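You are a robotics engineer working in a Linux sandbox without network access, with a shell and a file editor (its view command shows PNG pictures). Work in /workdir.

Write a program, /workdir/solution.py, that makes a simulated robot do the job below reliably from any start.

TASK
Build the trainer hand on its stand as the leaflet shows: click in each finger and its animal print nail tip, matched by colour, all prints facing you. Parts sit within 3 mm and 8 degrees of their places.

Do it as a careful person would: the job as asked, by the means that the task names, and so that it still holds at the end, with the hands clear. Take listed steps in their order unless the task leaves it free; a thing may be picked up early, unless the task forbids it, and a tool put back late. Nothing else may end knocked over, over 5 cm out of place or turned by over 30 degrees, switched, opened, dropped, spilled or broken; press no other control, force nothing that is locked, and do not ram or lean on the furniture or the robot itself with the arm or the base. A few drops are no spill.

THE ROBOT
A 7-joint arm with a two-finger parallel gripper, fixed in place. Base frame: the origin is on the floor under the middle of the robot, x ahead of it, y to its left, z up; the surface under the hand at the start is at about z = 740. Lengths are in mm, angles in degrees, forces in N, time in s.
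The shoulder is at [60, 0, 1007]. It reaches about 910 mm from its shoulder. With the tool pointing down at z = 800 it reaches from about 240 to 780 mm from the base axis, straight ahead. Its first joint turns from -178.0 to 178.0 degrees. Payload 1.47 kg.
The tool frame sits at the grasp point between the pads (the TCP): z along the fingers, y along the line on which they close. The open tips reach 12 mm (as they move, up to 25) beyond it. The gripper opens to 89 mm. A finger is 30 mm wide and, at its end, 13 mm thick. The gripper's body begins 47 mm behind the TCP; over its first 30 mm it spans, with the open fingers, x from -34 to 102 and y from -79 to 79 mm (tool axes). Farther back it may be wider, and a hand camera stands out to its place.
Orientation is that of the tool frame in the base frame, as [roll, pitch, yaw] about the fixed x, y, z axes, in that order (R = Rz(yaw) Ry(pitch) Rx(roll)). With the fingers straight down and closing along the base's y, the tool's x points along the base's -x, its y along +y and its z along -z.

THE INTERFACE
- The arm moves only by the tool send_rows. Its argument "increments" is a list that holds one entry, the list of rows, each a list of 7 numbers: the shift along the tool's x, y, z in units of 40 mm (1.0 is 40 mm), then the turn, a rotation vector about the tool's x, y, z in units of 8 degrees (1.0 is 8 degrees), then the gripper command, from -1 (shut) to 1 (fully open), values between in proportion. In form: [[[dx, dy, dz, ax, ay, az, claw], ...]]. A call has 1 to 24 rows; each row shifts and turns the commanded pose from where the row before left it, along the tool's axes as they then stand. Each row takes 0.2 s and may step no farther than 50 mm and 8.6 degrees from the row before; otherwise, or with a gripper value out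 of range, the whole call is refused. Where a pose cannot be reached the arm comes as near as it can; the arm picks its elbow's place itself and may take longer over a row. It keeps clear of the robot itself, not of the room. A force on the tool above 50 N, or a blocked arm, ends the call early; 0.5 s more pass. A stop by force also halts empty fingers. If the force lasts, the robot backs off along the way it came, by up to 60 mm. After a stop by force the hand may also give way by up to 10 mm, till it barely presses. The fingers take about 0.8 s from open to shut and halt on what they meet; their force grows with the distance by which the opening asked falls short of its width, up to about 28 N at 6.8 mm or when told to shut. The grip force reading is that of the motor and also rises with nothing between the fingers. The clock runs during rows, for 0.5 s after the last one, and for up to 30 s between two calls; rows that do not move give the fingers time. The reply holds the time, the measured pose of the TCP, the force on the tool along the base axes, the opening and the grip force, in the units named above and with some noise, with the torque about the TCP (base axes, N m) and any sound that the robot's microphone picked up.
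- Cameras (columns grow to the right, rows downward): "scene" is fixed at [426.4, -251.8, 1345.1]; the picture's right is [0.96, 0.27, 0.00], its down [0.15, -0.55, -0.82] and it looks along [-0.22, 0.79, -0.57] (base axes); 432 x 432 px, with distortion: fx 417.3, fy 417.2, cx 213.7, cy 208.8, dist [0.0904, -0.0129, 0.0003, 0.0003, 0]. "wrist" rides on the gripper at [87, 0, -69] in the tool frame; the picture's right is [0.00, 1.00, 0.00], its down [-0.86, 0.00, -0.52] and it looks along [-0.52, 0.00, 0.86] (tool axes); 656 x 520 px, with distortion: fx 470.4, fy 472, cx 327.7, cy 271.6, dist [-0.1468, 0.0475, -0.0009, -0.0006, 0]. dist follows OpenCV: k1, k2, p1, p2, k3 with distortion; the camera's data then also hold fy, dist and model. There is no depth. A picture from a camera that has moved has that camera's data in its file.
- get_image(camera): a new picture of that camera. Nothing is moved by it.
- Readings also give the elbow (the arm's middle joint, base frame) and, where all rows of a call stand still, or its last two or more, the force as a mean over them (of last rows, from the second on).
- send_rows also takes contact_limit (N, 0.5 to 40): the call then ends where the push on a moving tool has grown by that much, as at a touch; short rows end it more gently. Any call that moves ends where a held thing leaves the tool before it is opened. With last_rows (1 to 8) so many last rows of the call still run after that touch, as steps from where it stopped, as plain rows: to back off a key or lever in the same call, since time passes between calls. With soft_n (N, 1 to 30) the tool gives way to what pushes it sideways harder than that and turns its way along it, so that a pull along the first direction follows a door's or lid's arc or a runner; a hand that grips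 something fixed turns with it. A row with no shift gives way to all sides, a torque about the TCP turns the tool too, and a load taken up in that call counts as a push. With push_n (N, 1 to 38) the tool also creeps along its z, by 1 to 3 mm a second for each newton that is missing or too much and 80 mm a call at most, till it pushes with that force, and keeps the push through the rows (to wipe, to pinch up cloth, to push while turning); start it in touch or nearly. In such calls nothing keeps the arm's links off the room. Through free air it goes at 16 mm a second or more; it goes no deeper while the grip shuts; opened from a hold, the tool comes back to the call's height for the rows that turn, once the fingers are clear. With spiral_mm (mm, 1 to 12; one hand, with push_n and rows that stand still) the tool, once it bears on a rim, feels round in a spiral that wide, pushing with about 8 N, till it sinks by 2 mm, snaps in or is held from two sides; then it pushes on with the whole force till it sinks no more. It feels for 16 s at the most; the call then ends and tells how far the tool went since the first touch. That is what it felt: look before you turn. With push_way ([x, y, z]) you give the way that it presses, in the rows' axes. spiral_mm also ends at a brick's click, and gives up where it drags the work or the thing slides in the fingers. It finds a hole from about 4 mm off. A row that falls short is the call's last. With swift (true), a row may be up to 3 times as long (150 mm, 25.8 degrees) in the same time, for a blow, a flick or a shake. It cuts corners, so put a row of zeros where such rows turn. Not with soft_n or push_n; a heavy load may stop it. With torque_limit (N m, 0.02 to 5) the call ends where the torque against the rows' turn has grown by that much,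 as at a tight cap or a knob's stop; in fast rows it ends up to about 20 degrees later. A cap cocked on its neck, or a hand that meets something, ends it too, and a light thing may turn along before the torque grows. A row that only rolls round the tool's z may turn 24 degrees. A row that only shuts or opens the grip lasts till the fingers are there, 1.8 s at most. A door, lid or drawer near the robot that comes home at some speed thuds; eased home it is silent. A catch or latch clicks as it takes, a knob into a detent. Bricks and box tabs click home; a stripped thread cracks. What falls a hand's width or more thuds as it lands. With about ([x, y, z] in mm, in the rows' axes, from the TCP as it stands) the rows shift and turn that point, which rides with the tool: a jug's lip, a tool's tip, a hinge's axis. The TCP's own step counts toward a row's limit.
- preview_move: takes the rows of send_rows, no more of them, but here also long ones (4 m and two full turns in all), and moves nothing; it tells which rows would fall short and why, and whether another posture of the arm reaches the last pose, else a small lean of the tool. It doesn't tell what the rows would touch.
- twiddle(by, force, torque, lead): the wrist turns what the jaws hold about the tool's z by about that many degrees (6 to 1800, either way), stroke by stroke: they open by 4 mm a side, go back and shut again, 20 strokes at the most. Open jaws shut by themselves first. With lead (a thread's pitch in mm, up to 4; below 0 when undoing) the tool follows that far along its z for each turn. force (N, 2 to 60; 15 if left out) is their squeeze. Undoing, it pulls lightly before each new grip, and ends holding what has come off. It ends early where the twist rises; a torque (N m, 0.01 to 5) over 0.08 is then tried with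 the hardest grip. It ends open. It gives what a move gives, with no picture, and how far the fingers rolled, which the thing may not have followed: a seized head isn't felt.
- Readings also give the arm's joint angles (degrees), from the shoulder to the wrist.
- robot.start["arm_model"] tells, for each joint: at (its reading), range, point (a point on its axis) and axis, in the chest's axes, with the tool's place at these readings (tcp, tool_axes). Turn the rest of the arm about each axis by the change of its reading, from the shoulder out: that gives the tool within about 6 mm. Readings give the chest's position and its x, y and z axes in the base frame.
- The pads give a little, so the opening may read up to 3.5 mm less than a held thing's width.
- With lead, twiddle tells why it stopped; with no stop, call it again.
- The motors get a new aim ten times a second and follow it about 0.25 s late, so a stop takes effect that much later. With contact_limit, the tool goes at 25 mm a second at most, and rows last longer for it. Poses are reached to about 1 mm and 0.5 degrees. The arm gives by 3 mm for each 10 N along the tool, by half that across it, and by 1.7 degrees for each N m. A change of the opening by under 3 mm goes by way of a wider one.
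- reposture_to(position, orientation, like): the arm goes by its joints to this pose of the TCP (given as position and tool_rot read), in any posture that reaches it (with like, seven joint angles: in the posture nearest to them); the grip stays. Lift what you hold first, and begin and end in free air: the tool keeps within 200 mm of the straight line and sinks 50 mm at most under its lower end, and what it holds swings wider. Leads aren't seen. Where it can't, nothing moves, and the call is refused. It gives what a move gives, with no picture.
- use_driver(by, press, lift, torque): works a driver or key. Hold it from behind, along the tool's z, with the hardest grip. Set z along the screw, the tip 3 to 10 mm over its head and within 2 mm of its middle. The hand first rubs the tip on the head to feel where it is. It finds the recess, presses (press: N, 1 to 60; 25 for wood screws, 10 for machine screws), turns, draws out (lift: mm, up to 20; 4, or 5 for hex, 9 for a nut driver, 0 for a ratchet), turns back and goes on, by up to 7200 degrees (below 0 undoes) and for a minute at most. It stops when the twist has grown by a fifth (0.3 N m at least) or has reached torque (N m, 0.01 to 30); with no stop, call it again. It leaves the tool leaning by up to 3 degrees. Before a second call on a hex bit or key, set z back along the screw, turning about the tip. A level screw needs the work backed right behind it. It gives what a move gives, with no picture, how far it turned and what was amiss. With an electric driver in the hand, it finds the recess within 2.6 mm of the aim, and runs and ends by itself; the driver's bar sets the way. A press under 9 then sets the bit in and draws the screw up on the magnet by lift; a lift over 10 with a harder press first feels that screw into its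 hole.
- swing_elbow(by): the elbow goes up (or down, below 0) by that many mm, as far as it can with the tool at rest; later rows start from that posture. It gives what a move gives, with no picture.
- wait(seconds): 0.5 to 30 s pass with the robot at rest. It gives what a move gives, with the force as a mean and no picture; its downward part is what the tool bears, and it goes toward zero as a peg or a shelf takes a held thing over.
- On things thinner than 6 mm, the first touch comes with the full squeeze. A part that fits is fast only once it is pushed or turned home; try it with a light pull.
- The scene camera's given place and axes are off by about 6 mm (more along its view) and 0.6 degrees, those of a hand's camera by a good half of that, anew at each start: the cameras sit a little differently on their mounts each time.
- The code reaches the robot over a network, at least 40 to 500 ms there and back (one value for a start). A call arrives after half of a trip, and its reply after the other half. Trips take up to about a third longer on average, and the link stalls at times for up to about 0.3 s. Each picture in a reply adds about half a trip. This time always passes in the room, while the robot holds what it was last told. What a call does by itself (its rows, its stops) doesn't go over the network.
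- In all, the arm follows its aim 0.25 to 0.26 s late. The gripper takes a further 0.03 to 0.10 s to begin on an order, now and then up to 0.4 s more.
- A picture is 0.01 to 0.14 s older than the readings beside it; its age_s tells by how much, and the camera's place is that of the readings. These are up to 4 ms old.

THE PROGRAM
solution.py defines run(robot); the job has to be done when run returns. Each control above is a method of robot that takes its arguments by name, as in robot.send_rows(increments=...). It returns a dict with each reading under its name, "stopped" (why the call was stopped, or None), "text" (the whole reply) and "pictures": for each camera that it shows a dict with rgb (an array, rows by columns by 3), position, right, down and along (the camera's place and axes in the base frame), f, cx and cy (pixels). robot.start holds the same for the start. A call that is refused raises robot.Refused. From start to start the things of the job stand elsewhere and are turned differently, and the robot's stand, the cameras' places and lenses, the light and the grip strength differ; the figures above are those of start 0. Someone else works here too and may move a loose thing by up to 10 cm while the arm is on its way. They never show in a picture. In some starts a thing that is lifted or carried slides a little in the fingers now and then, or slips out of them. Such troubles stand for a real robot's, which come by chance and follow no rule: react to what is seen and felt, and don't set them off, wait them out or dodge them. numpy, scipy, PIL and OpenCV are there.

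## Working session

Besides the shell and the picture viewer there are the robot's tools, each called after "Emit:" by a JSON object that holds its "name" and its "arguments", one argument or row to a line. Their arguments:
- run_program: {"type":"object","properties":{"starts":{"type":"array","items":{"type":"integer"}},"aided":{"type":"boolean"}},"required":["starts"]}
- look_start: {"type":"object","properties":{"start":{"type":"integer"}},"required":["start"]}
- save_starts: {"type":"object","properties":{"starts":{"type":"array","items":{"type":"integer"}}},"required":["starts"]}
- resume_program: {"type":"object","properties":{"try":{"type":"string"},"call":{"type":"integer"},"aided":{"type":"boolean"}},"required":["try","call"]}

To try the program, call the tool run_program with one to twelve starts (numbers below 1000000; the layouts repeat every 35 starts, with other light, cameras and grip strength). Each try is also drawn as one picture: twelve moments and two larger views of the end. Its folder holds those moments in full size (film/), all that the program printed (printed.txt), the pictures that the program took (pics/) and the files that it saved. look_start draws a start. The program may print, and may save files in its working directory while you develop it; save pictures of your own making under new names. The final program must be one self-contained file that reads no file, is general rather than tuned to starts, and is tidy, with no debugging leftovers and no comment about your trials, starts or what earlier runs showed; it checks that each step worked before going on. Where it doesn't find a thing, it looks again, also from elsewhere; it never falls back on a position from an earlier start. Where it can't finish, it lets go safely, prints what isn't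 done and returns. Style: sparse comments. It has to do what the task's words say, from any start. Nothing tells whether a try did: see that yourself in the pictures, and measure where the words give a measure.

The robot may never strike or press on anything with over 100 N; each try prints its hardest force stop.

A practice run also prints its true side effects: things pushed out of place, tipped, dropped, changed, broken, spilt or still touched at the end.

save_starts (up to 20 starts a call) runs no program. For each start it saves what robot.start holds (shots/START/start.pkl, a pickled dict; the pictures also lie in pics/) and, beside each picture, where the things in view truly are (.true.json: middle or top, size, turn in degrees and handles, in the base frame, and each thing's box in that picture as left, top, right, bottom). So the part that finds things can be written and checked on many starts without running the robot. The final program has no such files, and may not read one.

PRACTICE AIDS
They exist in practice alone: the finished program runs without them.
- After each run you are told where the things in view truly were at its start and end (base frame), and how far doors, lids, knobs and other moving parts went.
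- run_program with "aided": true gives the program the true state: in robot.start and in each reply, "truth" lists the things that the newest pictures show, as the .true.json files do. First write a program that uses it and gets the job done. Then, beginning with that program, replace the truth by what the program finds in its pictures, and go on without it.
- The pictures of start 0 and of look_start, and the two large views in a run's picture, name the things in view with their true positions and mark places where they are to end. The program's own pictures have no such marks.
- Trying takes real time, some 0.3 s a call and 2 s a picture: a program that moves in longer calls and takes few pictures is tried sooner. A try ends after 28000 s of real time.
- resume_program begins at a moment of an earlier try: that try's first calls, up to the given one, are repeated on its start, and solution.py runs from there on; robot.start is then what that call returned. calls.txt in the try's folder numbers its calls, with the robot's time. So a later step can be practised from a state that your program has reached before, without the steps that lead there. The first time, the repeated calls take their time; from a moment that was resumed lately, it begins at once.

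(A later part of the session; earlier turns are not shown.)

Emit:
{"name": "run_program", "arguments": {
  "starts": [14,8,5]
}}

```text
start 14: the program ran to its end; ended at 565 s after 348 calls; force stops 0; side effects: none; picture: runs/018_start14/film.png
truly, at the start (base frame, mm): hand stand middle [330.0, 402.0, 761.0], turned -53.0 degrees; trainer palm middle [190.0, 564.0, 802.0], turned 114.0 degrees; trainer thumb middle [283.0, 593.0, 750.0], turned -69.0 degrees; leopard nail tip middle [512.0, 219.0, 771.0], turned -57.0 degrees; trainer index finger middle [487.0, 536.0, 785.0], turned -51.0 degrees; zebra nail tip middle [455.0, 308.0, 771.0], turned -57.0 degrees; trainer middle finger middle [432.0, 603.0, 789.0], turned -51.0 degrees; tiger nail tip middle [531.0, 190.0, 771.0], turned -57.0 degrees; trainer ring finger middle [516.0, 500.0, 786.0], turned -51.0 degrees; snake nail tip middle [493.0, 249.0, 771.0], turned -57.0 degrees; trainer little finger middle [340.0, 548.0, 749.0], turned -81.0 degrees; cheetah nail tip middle [474.0, 279.0, 771.0], turned -57.0 degrees; finger holder middle [460.0, 568.0, 750.0], turned -51.0 degrees; tip holder middle [494.0, 249.0, 750.0], turned -57.0 degrees
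truly, at the end (base frame, mm): hand stand middle [330.0, 402.0, 761.0], turned -53.0 degrees; trainer palm middle [320.0, 414.0, 820.0], turned -50.0 degrees; trainer thumb middle [287.0, 453.0, 861.0], turned -50.0 degrees; leopard nail tip middle [280.0, 454.0, 886.0], turned -49.0 degrees; trainer index finger middle [307.0, 429.0, 905.0], turned -49.0 degrees; zebra nail tip middle [302.0, 428.0, 937.0], turned -48.0 degrees; trainer middle finger middle [322.0, 411.0, 912.0], turned -50.0 degrees; tiger nail tip middle [318.0, 409.0, 948.0], turned -50.0 degrees; trainer ring finger middle [337.0, 393.0, 906.0], turned -50.0 degrees; snake nail tip middle [334.0, 390.0, 940.0], turned -50.0 degrees; trainer little finger middle [353.0, 374.0, 895.0], turned -50.0 degrees; cheetah nail tip middle [352.0, 368.0, 920.0], turned -51.0 degrees; finger holder middle [460.0, 568.0, 750.0], turned -51.0 degrees; tip holder middle [491.0, 248.0, 750.0], turned -57.0 degrees; trainer hand leaflet middle [647.0, 715.0, 873.0], turned -46.0 degrees
Setback: the little finger did not go in
The hand is built.

start 8: the program ran to its end; ended at 1126 s after 657 calls; force stops 0; side effects: none; picture: runs/018_start8/film.png
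truly, at the start (base frame, mm): hand stand middle [295.0, 373.0, 761.0], turned -46.0 degrees; trainer palm middle [229.0, 489.0, 802.0], turned 46.0 degrees; trainer thumb middle [145.0, 376.0, 750.0], turned 156.0 degrees; leopard nail tip middle [518.0, 302.0, 771.0], turned -62.0 degrees; trainer index finger middle [344.0, 466.0, 750.0], turned 61.0 degrees; zebra nail tip middle [468.0, 395.0, 771.0], turned -62.0 degrees; trainer middle finger middle [328.0, 574.0, 789.0], turned -45.0 degrees; tiger nail tip middle [535.0, 271.0, 771.0], turned -62.0 degrees; trainer ring finger middle [422.0, 480.0, 786.0], turned -45.0 degrees; snake nail tip middle [501.0, 333.0, 771.0], turned -62.0 degrees; trainer little finger middle [444.0, 559.0, 749.0], turned -87.0 degrees; cheetah nail tip middle [484.0, 364.0, 771.0], turned -62.0 degrees; tip holder middle [501.0, 333.0, 750.0], turned -62.0 degrees; purple stacking jar middle [649.0, 98.0, 756.0], turned 135.0 degrees
truly, at the end (base frame, mm): hand stand middle [286.0, 380.0, 761.0], turned -57.0 degrees; trainer palm middle [278.0, 392.0, 820.0], turned -56.0 degrees; trainer thumb middle [249.0, 434.0, 861.0], turned -54.0 degrees; leopard nail tip middle [241.0, 437.0, 887.0], turned -55.0 degrees; trainer index finger middle [207.0, 503.0, 749.0], turned -96.0 degrees; zebra nail tip middle [464.0, 392.0, 771.0], turned -62.0 degrees; trainer middle finger middle [280.0, 389.0, 912.0], turned -55.0 degrees; tiger nail tip middle [276.0, 387.0, 949.0], turned -54.0 degrees; trainer ring finger middle [293.0, 370.0, 906.0], turned -56.0 degrees; snake nail tip middle [290.0, 367.0, 939.0], turned -57.0 degrees; trainer little finger middle [307.0, 349.0, 895.0], turned -56.0 degrees; cheetah nail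 tip middle [306.0, 344.0, 920.0], turned -56.0 degrees; finger holder middle [361.0, 542.0, 750.0], turned -45.0 degrees; tip holder middle [498.0, 331.0, 750.0], turned -62.0 degrees; trainer hand leaflet middle [586.0, 702.0, 873.0], turned -43.0 degrees
Setback: the thumb was put down where the arm was
Setback: the index finger was put down where the arm was
Setback: the index finger was put down where the arm was
Setback: the index finger was put down where the arm was
Setback: the index finger was put down where the arm was
Setback: the index finger was put down where the arm was
Setback: the index finger was put down where the arm was
Setback: the palm is not where it was
Setback: the ring finger slipped out
Setback: the leopard nail tip slipped out
Not fitted: index finger, zebra nail tip

start 5: the program ran to its end; ended at 1101 s after 635 calls; force stops 0; side effects: none; picture: runs/018_start5/film.png
truly, at the start (base frame, mm): hand stand middle [331.0, 274.0, 761.0], turned -47.0 degrees; trainer palm middle [291.0, 417.0, 802.0], turned 35.0 degrees; trainer thumb middle [201.0, 352.0, 750.0], turned 84.0 degrees; leopard nail tip middle [474.0, 123.0, 771.0], turned -47.0 degrees; trainer index finger middle [394.0, 535.0, 785.0], turned -57.0 degrees; zebra nail tip middle [402.0, 200.0, 771.0], turned -47.0 degrees; trainer middle finger middle [346.0, 607.0, 789.0], turned -57.0 degrees; tiger nail tip middle [498.0, 97.0, 771.0], turned -47.0 degrees; trainer ring finger middle [419.0, 496.0, 786.0], turned -57.0 degrees; snake nail tip middle [450.0, 148.0, 771.0], turned -47.0 degrees; trainer little finger middle [411.0, 572.0, 749.0], turned 17.0 degrees; cheetah nail tip middle [426.0, 174.0, 771.0], turned -47.0 degrees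; tip holder middle [450.0, 149.0, 750.0], turned -47.0 degrees; purple stacking jar middle [684.0, 62.0, 756.0], turned 135.0 degrees; finger holder middle [371.0, 570.0, 750.0], turned -57.0 degrees
truly, at the end (base frame, mm): hand stand middle [331.0, 274.0, 761.0], turned -47.0 degrees; trainer palm middle [321.0, 284.0, 820.0], turned -49.0 degrees; trainer thumb middle [288.0, 323.0, 861.0], turned -49.0 degrees; leopard nail tip middle [280.0, 324.0, 886.0], turned -47.0 degrees; trainer index finger middle [308.0, 300.0, 905.0], turned -48.0 degrees; zebra nail tip middle [303.0, 299.0, 937.0], turned -47.0 degrees; trainer middle finger middle [323.0, 282.0, 912.0], turned -47.0 degrees; tiger nail tip middle [320.0, 279.0, 948.0], turned -48.0 degrees; trainer ring finger middle [339.0, 265.0, 906.0], turned -49.0 degrees; snake nail tip middle [336.0, 261.0, 939.0], turned -50.0 degrees; trainer little finger middle [355.0, 246.0, 895.0], turned -48.0 degrees; cheetah nail tip middle [354.0, 240.0, 920.0], turned -50.0 degrees; tip holder middle [448.0, 148.0, 750.0], turned -47.0 degrees; finger holder middle [370.0, 569.0, 750.0], turned -57.0 degrees; trainer hand leaflet middle [664.0, 616.0, 873.0], turned -45.0 degrees
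Setback: the thumb was put down where the arm was
Setback: the thumb was put down where the arm was
Setback: the thumb was put down where the arm was
Setback: the thumb was put down where the arm was
Setback: the middle finger did not go in
Setback: the zebra nail tip does not show in its place
Setback: the leopard nail tip does not show in its place
Setback: the leopard nail tip is not where it was
Not fitted: leopard nail tip, zebra nail tip
```

```bash
cd /workdir; cat /tmp/lg; /tmp/lg 018_start8 | cut -c1-170 | head -120
```

```text
#!/bin/bash
# lg run from to : compact log
sed -n "${2:-1},${3:-9999}p" /workdir/runs/$1/out.txt | sed -E "s/ f\[[^]]*\] m\[[^]]*\]//; s/'stopped': 'stopped in row ([0-9]+): (.{0,28})[^']*'?/stop\1 \2/; s/\{'contact_limit': ([0-9.]+)\}/cl\1/; s/ +/ /g; s/ nail tip/N/g; s/ finger//g; s/-0\.0/0/g; s/0\.0/0/g" | cut -c1-170
SURVEY @0s call 0
 locate stand ('[293 372 761]', -98, '[00 00 1.00]', None)
 locate holder ('[357 543 750]', -45, '[00 00 1.00]', None)
 locate tip holder ('[501 332 750]', -62, '[00 00 1.00]', None)
 locate palm ('[229 488 802]', 46, '[00 00 1.00]', None)
 locate thumb ('[144 374 750]', 157, '[01 0.99 -0.14]', None)
 locate middle ('[327 574 790]', -45, '[00 01 1.00]', 'finger holder')
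 locate ring ('[421 480 787]', -45, '[00 00 1.00]', 'finger holder')
 locate little ('[443 558 749]', -86, '[03 1.00 02]', None)
 locate index ('[343 464 750]', 62, '[04 1.00 07]', None)
 see#1 stand 0.87 d[0.6 0.2 -1.1] r[0 0 -0.5] 
 see#2 tip holder 0.74 d[-0.8 -0.6 -0.6] r[0.1 0 0.1] 
 locate leopardN ('[518 301 770]', -63, '[00 01 1.00]', 'tip holder')
 locate tigerN ('[535 270 770]', -64, '[00 00 1.00]', 'tip holder')
 locate snakeN ('[501 332 770]', -62, '[00 00 1.00]', 'tip holder')
 locate cheetahN ('[484 364 770]', -61, '[00 00 1.00]', 'tip holder')
 locate zebraN ('[467 394 770]', -62, '[00 00 1.00]', 'tip holder')
 shut_in [] 5s
 plan palm ['stand t0 w24 c0'] 0.1s
TAKE palm @54s call 16
 see#3 palm 0.67 d[0.5 -0.1 -0.3] r[-0.1 0 0.1] 
 cl3 dz0.7 72s p[239.2, 498.8, 859.5] o43.2 {}
 {} dz0.7 74s p[239.1, 499.2, 858.5] o25.1 {}
PLACE palm stand @76s call 26
 see#4 palm 0.60 d[-0.4 0 -0.2] r[0.1 -0.3 -0.1] held
 see#5 stand 0.97 d[0.3 -0.1 -0.3] r[0 0 0.3] 
 cl3 dz-0.3 91s p[294.1, 372.1, 903.1] o25.1 {}
 cl3 dz4.2 99s p[294.9, 372.8, 876.6] o25.1 {stop10 the force on the tool chan'}
 see#6 palm 0.71 d[0.8 0.2 1.7] r[0 0 -0.3] 
 plan thumb ['palm t41 w18 c0'] 0.8s
TAKE thumb @102s call 40
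 see#7 thumb 0.85 d[0.5 0.3 0.6] r[-2.4 -0.2 -5.0] 
 cl3 dz0.2 117s p[158.6, 397.3, 769.1] o37.3 {}
 {} dz0.3 119s p[158.5, 397.1, 768.2] o17.0 {}
PLACE thumb @121s call 51
 see#8 thumb 0.78 d[-0.1 1.9 -0.5] r[-0.8 1.0 3.4] held
 cl3 dz0.3 126s p[149.3, 496.3, 772.2] o17.0 {}
 cl3 dz1.7 129s p[148.0, 496.2, 767.6] o17.0 {}
 cl3 dz5.8 130s p[147.9, 496.0, 767.7] o17.0 {stop2 the force on the tool chang'
 see#9 thumb 0.89 d[0.2 -0.4 0.2] r[1.1 -0.4 -5.7] 
 plan thumb ['palm t43 w18 c0'] 1.2s
TAKE thumb @133s call 61
 see#10 thumb 0.94 d[0.1 0.3 -0.7] r[-1.9 0.4 17.7] 
 cl3 dz0.7 143s p[151.8, 490.3, 770.6] o38.0 {}
 {} dz0.7 146s p[152.0, 489.3, 769.6] o17.2 {}
 plan thumb [] 1.5s
PUT_DOWN thumb @148s call 71
 plan thumb [] 2.0s
 cl3 dz29.2 154s p[152.4, 489.0, 769.2] o16.6 {stop6 the force on the tool chang'
 !! TROUBLE the thumb was put down where the arm was 157s p[151.5, 489.3, 815.2] o38.7 {}
SURVEY @160s call 77
 see#10 stand 0.89 d[-0.3 0 0.1] r[0 0 -0.2] 
 see#10 holder 0.72 d[0.2 0 0] r[-0.1 -0.1 0] 
 see#10 tip holder 0.73 d[1.1 0.6 0.1] r[-0.1 0 0] 
 see#10 palm 0.74 d[-0.2 0 0.5] r[-0.1 0.1 0.2] 
 see#10 middle 0.94 d[-0.3 0 0.3] r[0 0.1 -1.1] 
 see#10 ring 0.79 d[-0.3 0 0.1] r[-0.1 -0.1 0.2] 
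 see#10 little 0.94 d[-0.2 0 0.5] r[-0.1 0 -0.3] 
 see#10 index 0.88 d[-0.2 0.4 -0.2] r[1.7 0.2 -1.4] 
 locate thumb ('[126 479 751]', 119, '[05 0.99 -0.12]', None)
 plan thumb ['palm t42 w18 c0'] 1.2s
TAKE thumb @174s call 89
 see#11 thumb 0.91 d[0.9 -0.3 -0.6] r[-1.2 0.4 4.4] 
 cl3 dz0.7 194s p[151.9, 485.0, 770.4] o38.4 {}
 {} dz0.2 199s p[151.8, 485.3, 768.9] o16.9 {}
PLACE thumb palm @201s call 100
 see#12 thumb 0.67 d[0.7 -0.8 -0.3] r[-0.4 -5.0 1.9] held
 see#13 palm 0.48 d[0.1 -0.3 -0.5] r[0.4 0.1 0.2] 
 cl3 dz-0.3 211s p[262.9, 434.9, 900.5] o16.9 {}
 cl3 dz-0.8 217s p[264.3, 434.7, 887.0] o16.9 {}
 see#14 thumb 0.67 d[-1.0 -0.3 1.3] r[0.4 0.1 -2.1] 
 plan thumb ['palm t0 w11 c0'] 0.6s
TAKE thumb @220s call 114
 see#15 palm 0.72 d[0.6 -0.3 -0.4] r[-0.4 -0.7 1.0] 
 see#16 thumb 0.78 d[0.4 1.4 -0.2] r[0.2 0.2 -1.2] 
 cl3 dz0 230s p[246.8, 426.4, 903.1] o30.6 {}
 {} dz0.2 233s p[246.7, 426.3, 902.3] o10.5 {}
 cl3 dz2.9 234s p[246.5, 426.5, 902.0] o10.5 {stop2 the force on the tool chang'
 {'push_n': 14} dz-2.5 236s p[245.1, 430, 899.5] o10.5 {'heard': 'snap'}
 {'push_n': 1} dz0.8 237s p[245.9, 427.4, 900.3] o10.5 {}
 see#17 thumb 0.81 d[-3.1 -0.9 0] r[0.6 0.5 1.9] 
 plan index ['table t126 w18 c0', 'palm t50 w18 c0'] 1.4s
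TAKE index @240s call 127
 see#18 index 0.91 d[0.5 -0.1 -0.2] r[-2.3 -0.4 -7.0] 
 cl3 dz-1.7 251s p[361.4, 453.8, 770.4] o27.6 {}
 {} dz0.3 254s p[361.2, 455.2, 771.4] o17.4 {}
PLACE index @256s call 136
 see#19 index 0.36 d[-0.5 6.7 -0.5] r[-1.9 17.6 0] held
 plan index [] 1.0s
PUT_DOWN index @267s call 141
 plan index [] 1.6s
 cl3 dz31.2 274s p[190, 533.7, 771.2] o17.4 {stop4 the force on the tool chang'
 !! TROUBLE the index was put down where the arm was 277s p[189.4, 534.8, 816.4] o37.5 {}
SURVEY @279s call 147
 see#19 stand 0.83 d[0 0.1 0] r[0 0 -1.2] 
 see#19 holder 0.70 d[0.1 0.1 -0.3] r[0 -0.1 0.2] 
 see#19 tip holder 0.78 d[-0.6 -0.4 0] r[0 0 0.1] 
 see#19 palm 0.76 d[-1.5 -0.6 1.1] r[0 0.6 3.4] 
 see#19 middle 0.92 d[0.3 -0.1 -0.1] r[0.1 0.3 0.2] 
 see#19 ring 0.87 d[-0.2 -0.4 0.2] r[0.3 0.2 0] 
 see#19 little 0.92 d[0.1 0 -0.1] r[0 0.3 1.0] 
 locate index ('[205 520 749]', -119, '[03 1.00 09]', None)
 plan index ['palm t50 w18 c0'] 0.4s
TAKE index @294s call 159
 see#20 index 0.94 d[0.5 0.1 -1.0] r[-1.0 -0.2 -12.1] 
 cl3 dz0.7 311s p[178.8, 533.1, 772.0] o38.1 {}
 {} dz0.9 314s p[178.4, 533.3, 771.2] o17.1 {}
 plan index [] 1.2s
PUT_DOWN index @315s call 167
 plan index [] 1.6s
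 cl3 dz30.7 321s p[178.4, 531.7, 770.7] o17.1 {stop6 the force on the tool chang'
 !! TROUBLE the index was put down where the arm was 324s p[178.4, 532.8, 816.0] o37.6 {}
SURVEY @326s call 173
 see#20 stand 0.88 d[-0.2 -0.1 -0.1] r[0 0 0.2] 
 see#20 holder 0.67 d[-0.1 0 -0.3] r[0 0.1 -0.1] 
 see#20 tip holder 0.73 d[0.2 0.2 -0.2] r[0 -0.1 -0.2] 
 see#20 palm 0.76 d[0.2 0.2 -0.6] r[0.1 -0.1 -0.7] 
 see#20 middle 0.92 d[-0.2 -0.2 0.2] r[-0.2 -0.4 -0.2] 
 see#20 ring 0.87 d[0.1 0.2 0] r[-0.2 -0.1 -0.2] 
 see#20 little 0.96 d[0 0 -0.4] r[-0.1 -0.2 -1.3] 
```

```bash
cd /workdir; /tmp/lg 018_start8 | grep -v -E "see#[0-9]+ (stand|holder|tip holder|middle|ring|little) 0.[6-9]" | cut -c1-150 | sed -n '185,330p'
```

```text
PLACE ring palm @654s call 375
 see#41 palm 0.30 d[-0.3 0.1 -0.2] r[-0.2 -0.1 0] 
PLACE ring palm @658s call 377
 see#43 palm 0.20 d[-0.2 -0.2 -0.2] r[0.4 0.1 -0.2] 
 !! TROUBLE the palm is not where it was 662s p[315.5, 358.0, 995.0] o10.4 {}
SURVEY ring @666s call 381
 see#43 stand 0.56 d[-0.3 -0.1 0.1] r[0 0 -1.4] 
 see#43 index 0.86 d[0.2 -0.1 0.2] r[1.1 -0.2 -0.1] 
 locate palm False
 see#44 stand 0.45 d[0.4 0.2 -0.3] r[0 0 0.2] 
PLACE ring holder @713s call 394
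 !! TROUBLE the ring slipped out 717s p[337.7, 495.1, 905.6] o0.1 {'stopped': 'the held thing left the tool; the commanded pose is now the measured on
SURVEY @719s call 398
 see#44 stand 0.47 d[-8.8 6.9 0.1] r[0 0 -1.3] 
 see#44 index 0.86 d[-0.3 0.1 -0.2] r[-0.7 0.2 -3.7] 
 locate palm ('[278 391 819]', -56, '[00 00 1.00]', 'stand')
 locate ring ('[430 544 757]', -52, '[00 0.94 0.34]', None)
 plan ring ['table t58 w20 c0.3', 'finger holder t16 w17 c0', 'palm t0 w11 c0'] 3.4s
TAKE ring @733s call 410
 plan ring ['table t57 w20 c0.3', 'finger holder t15 w18 c0', 'palm t0 w11 c0'] 3.6s
TAKE ring @752s call 412
 cl3 dz0.1 762s p[436.8, 546.3, 770.8] o39.7 {}
 {} dz0.4 764s p[436.5, 546.7, 770.1] o18.8 {}
PLACE ring @766s call 419
 see#47 ring 0.49 d[-1.6 0.1 1.1] r[-0.5 0.8 -0.6] held
 cl3 dz-0.2 778s p[392.2, 267.8, 776.4] o18.8 {}
 cl3 dz-0.5 780s p[391.1, 270, 770.1] o18.8 {}
 cl3 dz3.5 782s p[391.4, 270, 770.1] o18.8 {stop2 the force on the tool chang'
 see#48 ring 0.30 d[-0.4 1.6 -1.4] r[-15.0 -1.8 -1.1] 
 plan ring ['finger holder t25 w18 c0', 'palm t0 w11 c0'] 1.0s
TAKE ring @785s call 431
 see#49 ring 0.41 d[3.5 -5.0 -0.9] r[0.1 -0.1 0.4] 
 plan ring ['finger holder t25 w18 c0', 'palm t0 w11 c0'] 0.8s
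TAKE ring @788s call 433
 plan ring ['finger holder t24 w18 c0', 'palm t0 w11 c0'] 0.7s
TAKE ring @791s call 435
 cl3 dz-1.3 800s p[423.1, 229.8, 766.7] o37.1 {}
 {} dz0.1 804s p[422.9, 230.7, 767.1] o16.9 {}
PLACE ring holder @805s call 445
 cl3 dz-0.5 820s p[413.2, 462.1, 835.3] o16.9 {}
 cl3 dz2.9 823s p[414.5, 462.6, 819.7] o16.9 {stop6 the force on the tool chang'
 plan ring ['palm t0 w11 c0'] 0.1s
TAKE ring @826s call 456
 cl3 dz-0.5 837s p[427.5, 480.1, 836.4] o30.6 {}
 {} dz-0.4 839s p[426.5, 480.1, 835.5] o11.1 {}
PLACE ring palm @841s call 464
 see#57 palm 0.67 d[0.1 0.2 -0.5] r[-0.1 0.2 0.3] 
 cl3 dz0.3 846s p[296.0, 372.2, 972.5] o11.1 {}
 cl3 dz1.6 853s p[295.6, 371.5, 954.8] o11.1 {stop6 the force on the tool chang'heard': 'snap'}
 plan middle ['palm t0 w11 c0'] 0.1s
TAKE middle @856s call 476
 cl3 dz0.4 867s p[330.6, 575.6, 843.9] o30.6 {}
 {} dz0 869s p[330.9, 575.1, 842.5] o10.9 {}
PLACE middle palm @870s call 484
 see#61 palm 0.63 d[-0.7 -0.8 -0.1] r[0.1 0.2 0.4] 
 cl3 dz0.9 876s p[282.2, 388.5, 983.6] o10.2 {}
 cl3 dz13.9 882s p[282.5, 388.1, 977.6] o10.2 {stop4 the force on the tool chang'
 {'push_n': 8, 'spiral_mm': 3} dz-12.6 885s p[282.1, 389.9, 965.0] o10.2 {stop8 it sank and bears again, or , 'the tool went since the first touch': '
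 {'push_n': 1} dz0 886s p[282.0, 390.2, 965.0] o10.2 {}
 plan leopardN ['thumb t0 w3 c0'] 0.2s
TAKE leopardN @889s call 498
 see#63 leopardN 0.88 d[-1.3 0 0] r[0 0.3 1.9] 
 cl3 dz0.1 898s p[516.7, 302.6, 805.0] o23.3 {}
 {} dz0.5 902s p[518.0, 301.8, 804.4] o2.6 {}
PLACE leopardN thumb @903s call 508
 {} dz-33.9 905s p[518.8, 302.6, 965.0] o0 {stop5 the held thing left the tool, 'heard': 'thud'}
 !! TROUBLE the leopardN slipped out 905s p[518.8, 302.6, 965.0] o0 {stop5 the held thing left the tool, 'heard': 'thud'}
SURVEY @907s call 511
 see#63 palm 0.67 d[0.2 0.6 0.6] r[-0.2 -0.3 -0.5] 
 see#63 index 0.86 d[0.3 0 -0.3] r[1.4 -0.2 1.2] 
 locate leopardN False
 locate leopardN ('[524 233 742]', -31, '[06 1.00 04]', None)
 plan leopardN [] 0.1s
 plan cheetahN ['little t0 w3 c0'] 0.4s
TAKE cheetahN @929s call 526
 see#65 cheetahN 0.84 d[0.4 -0.6 0.1] r[0.1 0 -2.5] 
 cl3 dz0.5 938s p[483.7, 361.9, 805.1] o23.6 {}
 {} dz0.8 940s p[483.9, 362.4, 804.4] o2.9 {}
PLACE cheetahN little @942s call 534
 cl3 dz0.6 949s p[304.4, 343.8, 965.3] o2.9 {}
 cl3 dz6.1 952s p[305.1, 343.5, 957.8] o2.9 {stop4 the force on the tool chang'
 {'push_n': 8} dz-4.4 954s p[306.6, 343.8, 953.4] o2.9 {'heard': 'snap'}
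 {'push_n': 1} dz-0.3 956s p[304.7, 343.3, 953.1] o2.9 {}
 plan leopardN [] 0.1s
 plan snakeN ['ring t0 w3 c0'] 0.2s
TAKE snakeN @959s call 547
 see#67 snakeN 0.71 d[-1.3 0 0.1] r[0.3 -0.1 3.8] 
 cl3 dz0.1 970s p[498.3, 332.5, 804.7] o22.9 {}
 {} dz0 973s p[497.9, 331.8, 803.6] o2.6 {}
PLACE snakeN ring @975s call 557
 cl3 dz-0.2 982s p[289.2, 365.9, 983.4] o2.5 {}
 cl3 dz9.0 985s p[289.8, 366.2, 979.6] o2.5 {stop3 the force on the tool chang'
 {'push_n': 8, 'spiral_mm': 3} dz-4.3 987s p[290.1, 366.8, 975.3] o2.5 {stop8 it sank and bears again, or , 'the tool went since the first touch': '[-
 {'push_n': 1} dz0 989s p[290.1, 366.8, 975.3] o2.5 {}
 plan leopardN [] 0.1s
 plan tigerN ['middle t0 w3 c0'] 0.2s
TAKE tigerN @992s call 570
 see#69 tigerN 0.86 d[-0.7 -0.4 0] r[0 -0.1 1.6] 
 cl3 dz-0.7 1002s p[531.1, 268.0, 803.8] o22.6 {}
 {} dz-0.1 1005s p[531.7, 269.0, 803.4] o2.9 {}
PLACE tigerN middle @1006s call 578
 cl3 dz-0.5 1012s p[275.1, 387.4, 992.2] o2.9 {}
 cl3 dz4.9 1018s p[275.2, 387.8, 984.6] o2.9 {stop4 the force on the tool chang'
 {'push_n': 8} dz-3.8 1020s p[275.4, 387.7, 980.8] o2.9 {'heard': 'snap'}
 {'push_n': 1} dz-0.2 1022s p[274.8, 387.3, 980.6] o2.9 {}
 plan leopardN [] 0.1s
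SURVEY @1025s call 593
 see#70 palm 0.73 d[0.1 -0.5 0.4] r[0.1 -0.2 -0.8] 
 see#70 index 0.86 d[0.2 -0.1 0.7] r[0.4 0.2 -1.3] 
 plan leopardN ['table t107 w14 c0.3', 'thumb t38 w14 c0'] 0.8s
TAKE leopardN @1039s call 605
 see#71 leopardN 0.89 d[0.3 0.1 0] r[-0.4 -1.5 2.1] 
 cl3 dz0.7 1051s p[521.9, 230.2, 773.9] o25.8 {}
 cl1.5 dz4.0 1056s p[521.3, 230.1, 768.2] o25.8 {stop8 the force on the tool chang'
 {} dz0.2 1058s p[521.4, 230.1, 768.4] o13.9 {}
PLACE leopardN @1059s call 616
 see#72 leopardN 0.53 d[-0.4 -0.8 1.0] r[-0.4 2.0 0.4] held
 cl3 dz-0.2 1069s p[400.4, 277.4, 773.4] o13.9 {}
 cl3 dz0.9 1072s p[400.4, 277.1, 768.5] o13.9 {stop2 the force on the tool chang'
 see#73 leopardN 0.73 d[-0.8 -0.1 0.2] r[1.3 -1.9 0.9] 
 plan leopardN ['thumb t42 w14 c0'] 0.4s
TAKE leopardN @1076s call 627
 see#74 leopardN 0.82 d[-0.9 -0.2 -0.2] r[0.6 0.8 -3.2] 
 cl3 dz-0.2 1085s p[414.7, 276.2, 772.3] o26.0 {}
 cl1.5 dz4.0 1089s p[414.5, 277.2, 767.5] o26.0 {stop8 the force on the tool chang'
 {} dz0 1091s p[414.4, 277.2, 767.5] o13.2 {}
PLACE leopardN thumb @1092s call 639
 see#75 leopardN 0.53 d[0.4 1.1 0.2] r[-8.9 0.8 -0.3] held
 see#76 thumb 0.69 d[3.0 0 0.7] r[-0.4 -0.5 0.7] 
PLACE leopardN thumb @1102s call 643
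 see#77 leopardN 0.63 d[0 0.1 -0.1] r[0.2 0.3 -0.2] held
 see#78 thumb 0.73 d[0.1 -0.2 0] r[0 0.2 -0.9] 
 cl3 dz0.9 1108s p[261.3, 450.9, 918.9] o13.2 {}
 cl3 dz6.8 1112s p[261.0, 451.0, 911.8] o13.2 {stop4 the force on the tool chang'
 {'push_n': 8, 'spiral_mm': 3} dz-7.2 1119s p[256.3, 454.1, 904.6] o13.1 {stop8 it sank and bears again, or , 'the tool went since the first touch': '
 {'push_n': 1} dz0 1121s p[256.4, 454.2, 904.6] o13.1 {}
CHECK_HAND @1124s call 655
 see#79 palm 0.77 d[0.4 -0.2 -0.2] r[0.1 0.1 1.3] 
 rel thumb [0.2 -0.2 0.7 0.2 0.3 1.8]
 rel middle [1.5 -0.1 0 0.5 -1.2 -0.9]
 rel ring [0.5 -0.7 -0.1 0.1 0.2 -3.6]
 rel little [0.8 -0.6 -0.3 0.4 -0.4 -2.3]
 rel leopardN [0 0 0 0 0 0]
 rel tigerN [0 0 0 0 0 0]
 rel snakeN [0 0 0 0 0 0]
 rel cheetahN [0 0 0 0 0 0]
```

```bash
cd /workdir; /tmp/lg 018_start8 | grep -v -E "see#[0-9]+ (holder|tip holder|middle|ring|little) 0.[6-9]" | cut -c1-150 | sed -n '168,202p'; cat /tmp/om; /tmp/om 3 018_start8:19,36,41,42,43,44
```

```text
 cl3 dz0 574s p[399.2, 276.2, 774.6] o17.0 {}
 cl3 dz3.2 580s p[399.8, 276.8, 771.8] o17.0 {stop2 the force on the tool chang'
 plan little ['palm t58 w18 c0'] 0.5s
TAKE little @583s call 323
 cl3 dz0.6 591s p[422.7, 252.0, 772.7] o38.5 {}
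 {} dz-0.6 595s p[422.5, 252.8, 770.5] o17.0 {}
PLACE little palm @597s call 333
 see#30 palm 0.53 d[-0.2 -0.2 -0.2] r[-0.1 -0.1 0.4] 
 cl3 dz-0.5 607s p[337.2, 364.6, 930.5] o17.0 {}
 cl3 dz-0.8 611s p[337.0, 364.0, 917.2] o17.0 {}
 plan little ['palm t0 w11 c0'] 0.4s
TAKE little @614s call 345
 see#32 palm 0.68 d[-0.2 0.7 -0.4] r[0.1 0.5 -0.3] 
 cl3 dz0.9 623s p[327.4, 346.6, 938.6] o31.3 {}
 {} dz-0.4 626s p[328.1, 346.3, 936.3] o10.8 {}
 cl3 dz2.0 627s p[328.8, 346.1, 935.1] o10.8 {stop2 the force on the tool chang'heard': 'snap'}
 plan ring ['palm t0 w11 c0'] 0.1s
TAKE ring @631s call 357
 cl3 dz0.4 639s p[425.7, 480, 838.3] o31.6 {}
 {} dz0.8 646s p[423.5, 480.8, 837.7] o10.4 {}
PLACE ring palm @647s call 371
 see#36 ring 0.40 d[-5.5 0.1 2.9] r[-0.1 -8.7 -0.1] held
 see#37 palm 0.62 d[-0.5 -0.7 -0.3] r[-0.3 0 0.3] 
PLACE ring palm @650s call 373
 see#38 ring 0.45 d[-11.1 0 -3.8] r[-0.1 -21.5 -0.2] held
 see#39 palm 0.51 d[-0.1 0 -0.3] r[0 0.1 0.2] 
PLACE ring palm @654s call 375
 see#41 palm 0.30 d[-0.3 0.1 -0.2] r[-0.2 -0.1 0] 
PLACE ring palm @658s call 377
 see#43 palm 0.20 d[-0.2 -0.2 -0.2] r[0.4 0.1 -0.2] 
 !! TROUBLE the palm is not where it was 662s p[315.5, 358.0, 995.0] o10.4 {}
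SURVEY ring @666s call 381
 see#43 stand 0.56 d[-0.3 -0.1 0.1] r[0 0 -1.4] 
 see#43 index 0.86 d[0.2 -0.1 0.2] r[1.1 -0.2 -0.1] 
 locate palm False
#!/bin/bash
# om cols run:n run:n ...
/tmp/py - "$@" <<'P'
import cv2,sys,numpy as np
c=int(sys.argv[1]); ims=[]
for a in sys.argv[2:]:
    r,ns=a.split(':')
    for n in ns.split(','):
        im=cv2.imread('/workdir/runs/%s/o%03d.jpg'%(r,int(n))); im=cv2.resize(im,(1600//c if c>3 else 520,)*2,interpolation=cv2.INTER_AREA)
        cv2.putText(im,r[-3:]+' '+n,(5,20),0,.6,(255,255,255),2); ims.append(im)
while len(ims)%c: ims.append(ims[0]*0)
cv2.imwrite('/tmp/m.jpg',np.vstack([np.hstack(ims[i:i+c]) for i in range(0,len(ims),c)]))
P
```

View /tmp/m.jpg

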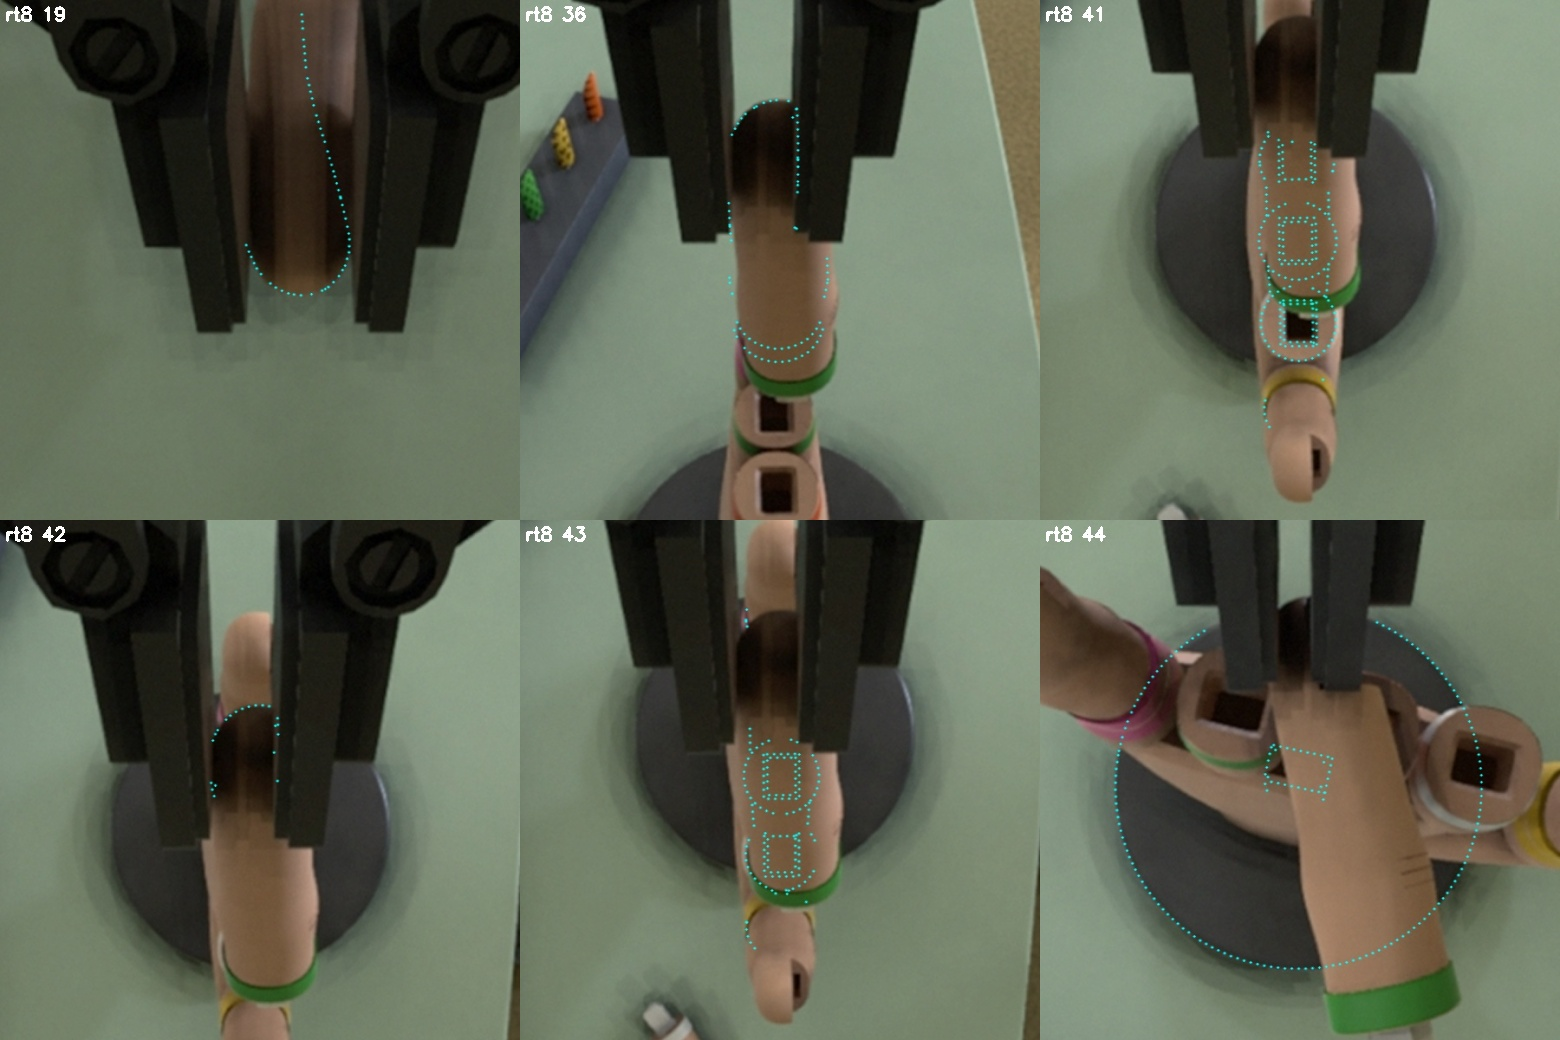

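```bash
cd /workdir/dev; cat src/c_vision.py
```

```text
# ---------------------------------------------------------------- pictures

CAMERA = pose([86.8, 0, -69.5], turn(Y, -31.16) @ turn(UP, 90))


def looking(target, azimuth, elevation, away):
    """The tool pose from which the wrist camera looks at the target."""
    along = heading(azimuth) * np.cos(np.radians(elevation)) - UP * np.sin(np.radians(elevation))
    right = heading(azimuth + 90)
    return pose(target - along * away, np.stack([right, np.cross(along, right), along], 1)) @ inv(CAMERA)


def label_pixels(rgb, tint):
    """Each pixel's material, judged against the table's colour, and that colour (log R/G, log B/G, log G)."""
    log = np.log(cv2.GaussianBlur(rgb.astype(np.float32), (0, 0), 0.8) + 3)
    F = np.dstack([log[..., 0] - log[..., 1], log[..., 2] - log[..., 1], log[..., 1]])
    some = F[::4, ::4].reshape(-1, 3)
    if tint is None:
        tint = np.median(some[some[:, 0] + 0.2 * some[:, 1] < -0.04], 0)
    for _ in range(3):
        table = some[(abs((some - tint) @ [1, 0.2, 0]) < 0.05) & (abs(some[:, 1] - tint[1]) < 0.25)]
        tint = np.median(table, 0) if len(table) > 500 else tint
    a, blue, light = np.moveaxis(F - tint, -1, 0)
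    red = a + 0.2 * blue
    neutral = (red > 0) & (red < 0.27) & (blue > -0.06)
    raw = np.log(cv2.GaussianBlur(rgb.mean(2, dtype=np.float32), (0, 0), 0.5) + 10)
    closed, opened = (cv2.morphologyEx(raw, way, np.ones((5, 5))) for way in (cv2.MORPH_CLOSE, cv2.MORPH_OPEN))
    striped = cv2.medianBlur(closed - opened, 3) > 0.25
    rules = [(TOP, (abs(red) < 0.06) & (abs(blue) < 0.22)), (GREEN, (red < -0.1) & (blue < -0.08)),
             (WHITE, neutral & ((light > -0.5) | striped)), (DARK, neutral), (PINK, (red > 0.45) & (blue > 0.17)),
             (ORANGE, a > 0.54), (YELLOW, (a > 0.2) & (blue < -0.28)), (SKIN, (red > 0.27) & (blue < 0.2))]
    return np.select([hit for _, hit in rules], [label for label, _ in rules], OTHER).astype(np.uint8), tint


class View:
    """A picture of the wrist camera; mount is the error of that camera's given place."""

    def __init__(self, picture, opening, mount, tint=None):
        axes = np.stack([picture["right"], picture["down"], picture["along"]], 1)
        self.given = pose(picture["position"], Rotation.from_matrix(axes).as_matrix())
        self.tool, self.opening, self.mount = self.given @ inv(CAMERA), opening, mount
        self.f = np.array([picture["f"], picture.get("fy", picture["f"])])
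        self.centre = np.array([picture["cx"], picture["cy"]])
        self.dist = np.array(picture.get("dist", np.zeros(5)), float)
        self.rgb = picture["rgb"]
        self.size = np.array(self.rgb.shape[1::-1])
        self.hand = jaws_mesh(opening)
        self.labels, self.tint = label_pixels(self.rgb, tint)

    @property
    def image(self):
        """The picture with the table's brightness at 100 and the shadows opened up."""
        return 200 * np.sqrt(cv2.GaussianBlur(self.rgb.astype(np.float32), (0, 0), 0.6) / np.exp(self.tint[2]))

    @property
    def T(self):
        return self.given @ self.mount

    def pixels(self, points):
        """Pixels of points given in the camera's frame."""
        x, y = np.moveaxis(points[..., :2] / np.maximum(points[..., 2:], 1), -1, 0)
        r = np.minimum(x * x + y * y, 1.5)
        k1, k2, p1, p2, k3 = self.dist.tolist()
        gain = 1 + r * (k1 + r * (k2 + r * k3))
        u = x * gain + 2 * p1 * x * y + p2 * (r + 2 * x * x)
        v = y * gain + p1 * (r + 2 * y * y) + 2 * p2 * x * y
        return np.stack([u, v], -1) * self.f + self.centre

    def project(self, points):
        return self.pixels(apply(inv(self.T), points))

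    def inside(self, uv, margin=4):
        return ((uv > margin) & (uv < self.size - 1 - margin)).all(-1)

    def parent(self, thing):
        """The frame that the thing's pose is given in, seen from the camera."""
        return inv(self.T) @ self.tool if thing.held else inv(self.T)

    def silhouette(self, points, margin):
        mask = np.zeros(self.labels.shape, np.uint8)
        if points[:, 2].max() > 20:
            hull = cv2.convexHull(np.clip(self.pixels(points), -3000, 3000).astype(np.int32))
            cv2.fillConvexPoly(mask, hull, 1)
            cv2.polylines(mask, [hull], True, 1, 2 * margin)
        return mask > 0

    def unexplained(self, things):
        """The labels, but for those of the jaws and of the given things."""
        labels = self.labels.copy()
        for box in self.hand.V.reshape(-1, 16, 3):
            labels[self.silhouette(apply(inv(self.T) @ self.tool, box), 5)] = UNKNOWN
        for thing in things:
            own = np.isin(self.labels, (DARK, WHITE)) if thing.main == DARK else self.labels != TOP
            labels[own & self.silhouette(apply(self.parent(thing) @ thing.T, thing.mesh.V), 2)] = UNKNOWN
        return labels

    def read(self, labels, points):
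        """The labels at points given in the camera's frame."""
        uv = self.pixels(points)
        seen = self.inside(uv, 0) & (points[..., 2] > 20)
        uv = (uv * seen[..., None] + 0.5).astype(int)
        return np.where(seen, labels[uv[..., 1], uv[..., 0]], UNKNOWN)

    def cast(self, things, rays):
        """Depth, material and normal of what each ray meets first; material -1 is the background."""
        depth, material, normal = np.full(len(rays), np.inf), np.full(len(rays), -1), np.zeros((len(rays), 3))
        bodies = [(t.mesh, self.parent(t) @ t.T) for t in things] + [(self.hand, inv(self.T) @ self.tool)]
        directions = unit(np.c_[rays, np.ones(len(rays))])
        for mesh, T in bodies:
            middle = apply(T, mesh.middle)
            if norm(np.cross(directions, middle), axis=1).min(initial=np.inf) > mesh.radius:
                continue
            face, z = mesh.cast(T, rays)
            first = z < depth
            depth[first], material[first] = z[first], mesh.material[face[first]]
            normal[first] = mesh.N[face[first]] @ T[:3, :3].T
        return depth, material, normal


def outline(view, thing, others, step):
    """Points on the thing's visible edges: in the camera's frame, as pixels, their normals, the materials beside them."""
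    mesh, T = thing.mesh, view.parent(thing) @ thing.T
    front = mesh.facing(inv(T)[:3, 3])[mesh.sides]
    edges = mesh.edges[(front[:, 0] != front[:, 1]) | (mesh.sharp & front[:, 0])]
    A, B = apply(T, mesh.V[edges[:, 0]]), apply(T, mesh.V[edges[:, 1]])
    length = np.minimum(norm(view.pixels(A) - view.pixels(B), axis=1), 1000) + 1e-9
    total = np.cumsum(length)
    at = np.arange(step / 2, total[-1], step)
    k = np.searchsorted(total, at)
    P = B[k] + ((total[k] - at) / length[k])[:, None] * (A - B)[k]
    uv = view.pixels(P)
    normal = unit(view.pixels(P + 0.01 * (B - A)[k]) - uv)[:, ::-1] * [1, -1]
    ok = view.inside(uv) & (P[:, 2] > 20)
    P, uv, normal = P[ok], uv[ok], normal[ok]
    rays = P[:, :2] / P[:, 2:] + np.array([-0.3, 0.3, -2, 2])[:, None, None] * normal / view.f
    depth, material, N = view.cast([thing] + [t for t in others if t is not thing], rays.reshape(-1, 2))
    depth, material, N = depth.reshape(4, -1), material.reshape(4, -1), N.reshape(4, -1, 3)
    ok = (depth[:2].max(0) > P[:, 2] - 0.6) & (depth[:2].min(0) > P[:, 2] - 3) & (material[:2] == material[2:]).all(0)
    ok &= (material[0] != material[1]) | ((N[2] * N[3]).sum(1) < 0.8) | (abs(np.diff(np.minimum(depth[:2], 1e4), axis=0))[0] > 15)
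    ok &= apply(view.T, P)[:, 2] > TABLE - 1.5
    return P[ok], uv[ok], normal[ok], material[:2, ok]


def find_edges(view, image, uv, normal, materials, reach):
    """How far along its normal each outline point finds an edge of the right colours, and how clear that is."""
    s = np.arange(-reach - 3, reach + 3.01, 0.5)
    line = (uv[:, None] + s[:, None] * normal[:, None]).astype(np.float32)
    along = (normal[:, ::-1] * [1, -1])[:, None].astype(np.float32)
    profile = np.mean([cv2.remap(image, line + k * along, None, cv2.INTER_CUBIC, borderMode=cv2.BORDER_REPLICATE)
                       for k in (-1, 0, 1)], 0)
    slope = norm(profile[:, 7:-5] - profile[:, 5:-7], axis=2)
    labels = cv2.remap(view.labels, line, None, cv2.INTER_NEAREST, borderMode=cv2.BORDER_REPLICATE)
    sides = []
    for own, other, starts in ((0, 1, (0, 2)), (1, 0, (10, 12))):
        own, other = materials[own, :, None], materials[other, :, None]
        fits = np.where(own < 0, (labels != other) & ((labels != DARK) | (other != HAND)), (labels == own) | (own > DARK))
        fits |= (own == GREY) & ((labels == WHITE) | (labels == DARK)) | (own == DARK) & (labels == WHITE)
        sides.append(np.any([fits[:, k:k + slope.shape[1]] for k in starts], 0))
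    s, gate = s[6:-6], 0.2 + 0.8 * (sides[0] & sides[1])
    peak = np.zeros(slope.shape, bool)
    peak[:, 1:-1] = (slope[:, 1:-1] >= slope[:, 2:]) & (slope[:, 1:-1] > slope[:, :-2])
    score = np.sqrt(slope) * peak * gate * np.exp(-0.7 * (s / reach) ** 2)
    i, k = np.arange(len(uv)), np.clip(score.argmax(1), 1, len(s) - 2)
    a, b, c = slope[i, k - 1], slope[i, k], slope[i, k + 1]
    offset = s[k] + np.clip(0.25 * (a - c) / np.minimum(a - 2 * b + c, -1e-6), -0.5, 0.5)
    return offset, np.clip((b - 2.5) / 8, 0, 1) * gate[i, k] * (score[i, k] > 0)


def refine(targets, others, reaches=(8, 5, 3, 2, 2), mount_doubt=None):
    """Fits (thing, views, doubt) targets to the edges in their views; returns the shares of edges found.

    Doubt is the spread of a thing's present pose: three shifts and three turns about its middle.
    With mount_doubt, the camera's mount is fitted along with them.
    """
    mount, calibrate = targets[0][1][0].mount, mount_doubt is not None
    spread = np.concatenate([doubt for _, _, doubt in targets] + [mount_doubt if calibrate else np.full(6, 1e-6)])
    moved = np.r_[np.zeros(6 * len(targets)), untwist(mount) if calibrate else np.zeros(6)]
    images = {id(view): view.image for _, views, _ in targets for view in views}
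    for reach in reaches:
        rows = [np.zeros((0, len(moved) + 3))]
        for n, (thing, views, _) in enumerate(targets):
            for view in views:
                P, uv, normal, materials = outline(view, thing, others, 3 if reach < 4 else 5)
                if not len(P):
                    continue
                offset, weight = find_edges(view, images[id(view)], uv, normal, materials, reach + 0.5)
                g = np.stack([((view.pixels(P + 0.01 * e) - uv) * normal).sum(1) * 100 for e in np.eye(3)], 1)
                parent, J = view.parent(thing), np.zeros((len(P), len(moved)))
                J[:, 6 * n:6 * n + 3] = g @ parent[:3, :3]
                J[:, 6 * n + 3:6 * n + 6] = np.radians(np.cross(P - apply(parent, thing.middle), g) @ parent[:3, :3])
                J[:, -6:] = -np.c_[g, np.radians(np.cross(P, g))]
                rows.append(np.c_[J, offset, weight, np.full(len(P), n)])
        rows = np.vstack(rows)
        J, (offset, weight, owner), step = rows[:, :-3], rows[:, -3:].T, np.zeros(len(moved))
        for _ in range(6):
            w = 0.3 * weight / (1 + ((offset - J @ step) / max(reach / 3, 0.7)) ** 2) ** 2
            step = np.linalg.solve(J.T @ (J * w[:, None]) + np.diag(spread ** -2.0), J.T @ (w * offset) - moved / spread ** 2)
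        moved += step
        poses = [pose(t.middle) @ twist(x) @ pose(-t.middle) @ t.T for (t, _, _), x in zip(targets, step.reshape(-1, 6))]
        for (thing, _, _), T in zip(targets, poses):
            thing.T = T
        mount[:] = mount @ twist(step[-6:])
    found = (weight > 0.3) & (abs(offset - J @ step) < 1.2)
    return [found[owner == n].sum() / max((owner == n).sum(), 30) for n in range(len(targets))]


def likeness(thing, poses, sights, n=None):
    """How well the colours in (view, labels) sights bear out each pose, from 0 to 1; n limits the points."""
    score = np.ones(len(poses))
    for k, (P, N, material) in enumerate(thing.probes):
        halo, rise = material is None, N @ poses[0, 2, :3]
        use = np.flatnonzero((abs(rise) < 0.4 if halo else rise > -0.2) | (n is None))[:n and n * (1 + halo)]
        P, N, hits, total = P[use].astype(np.float32), N[use].astype(np.float32), 0, 0
        for view, labels in sights:
            T = (view.parent(thing) @ poses).astype(np.float32)
            turned = T[:, :3, :3].transpose(0, 2, 1)
            points = P @ turned + T[:, None, :3, 3]
            facing = -np.einsum("ijk,ijk->ij", N @ turned, points) / np.sqrt(np.einsum("ijk,ijk->ij", points, points))
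            found = view.read(labels, points)
            seen = (found != UNKNOWN) & (abs(facing) < 0.16 if halo else facing > 0.25)
            hits += (seen & (found != thing.main if halo else found == material[use])).sum(1)
            total += seen.sum(1)
        share = (hits + 0.3 * bool(n)) / (total + 0.03 * len(P) + 0.5)
        score *= share ** 2 if k == 0 or halo else 0.1 + 0.9 * np.minimum(1.5 * share, 1)
    return score


def uprights(x):
    """Poses on the table for rows of x, y and yaw."""
    T = np.tile(np.eye(4), (len(x), 1, 1))
    T[:, :3, :3] = Rotation.from_euler("z", x[:, 2:], degrees=True).as_matrix()
    T[:, :2, 3], T[:, 2, 3] = x[:, :2], TABLE
    return T


def search(thing, rest, spots, sights):
    """The best few poses of the thing in that resting pose, with its middle over one of the spots."""
    core = apply(rest, thing.points.mean(0))
    rest = shifted(rest, core * [-1, -1, 0])
    points = np.c_[spots, np.full(len(spots), TABLE + core[2])]
    found = np.array([view.read(labels, apply(inv(view.T), points)) for view, labels in sights])
    likely = spots[(found == thing.main).sum(0) > 0.4 * (found != UNKNOWN).sum(0)]
    if not len(likely):
        return []
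    spots = spots[cKDTree(likely).query(spots, distance_upper_bound=15)[0] < 15] if thing.mesh.radius > 60 else likely
    yaws = np.arange(0, 360, 7.5 if thing.mesh.radius > 60 else 15.0)
    x = np.c_[np.repeat(spots, len(yaws), 0), np.tile(yaws, len(spots))]
    for n, keep in ((10, max(1500, len(x) // 8)), (40, 60), (None, 60)):
        parts = np.array_split(x, len(x) // 5000 + 1)
        score = np.concatenate([likeness(thing, uprights(part) @ rest, sights, n) for part in parts])
        x = x[np.argsort(-score)[:keep]]
    best = []
    while len(x) and len(best) < 2:
        top, x = x[0], x[(norm(x[:, :2] - x[0, :2], axis=1) > 15) | (abs(wrap(x[:, 2] - x[0, 2])) > 40)]
        for step in (3, 2, 1.5, 1):
            near = top + (np.mgrid[-1:2, -1:2, -1:2].reshape(3, -1).T * [step, step, 2.5 * step])
            top = near[likeness(thing, uprights(near) @ rest, sights).argmax()]
        best.append(uprights(top[None])[0] @ rest)
    return best
```

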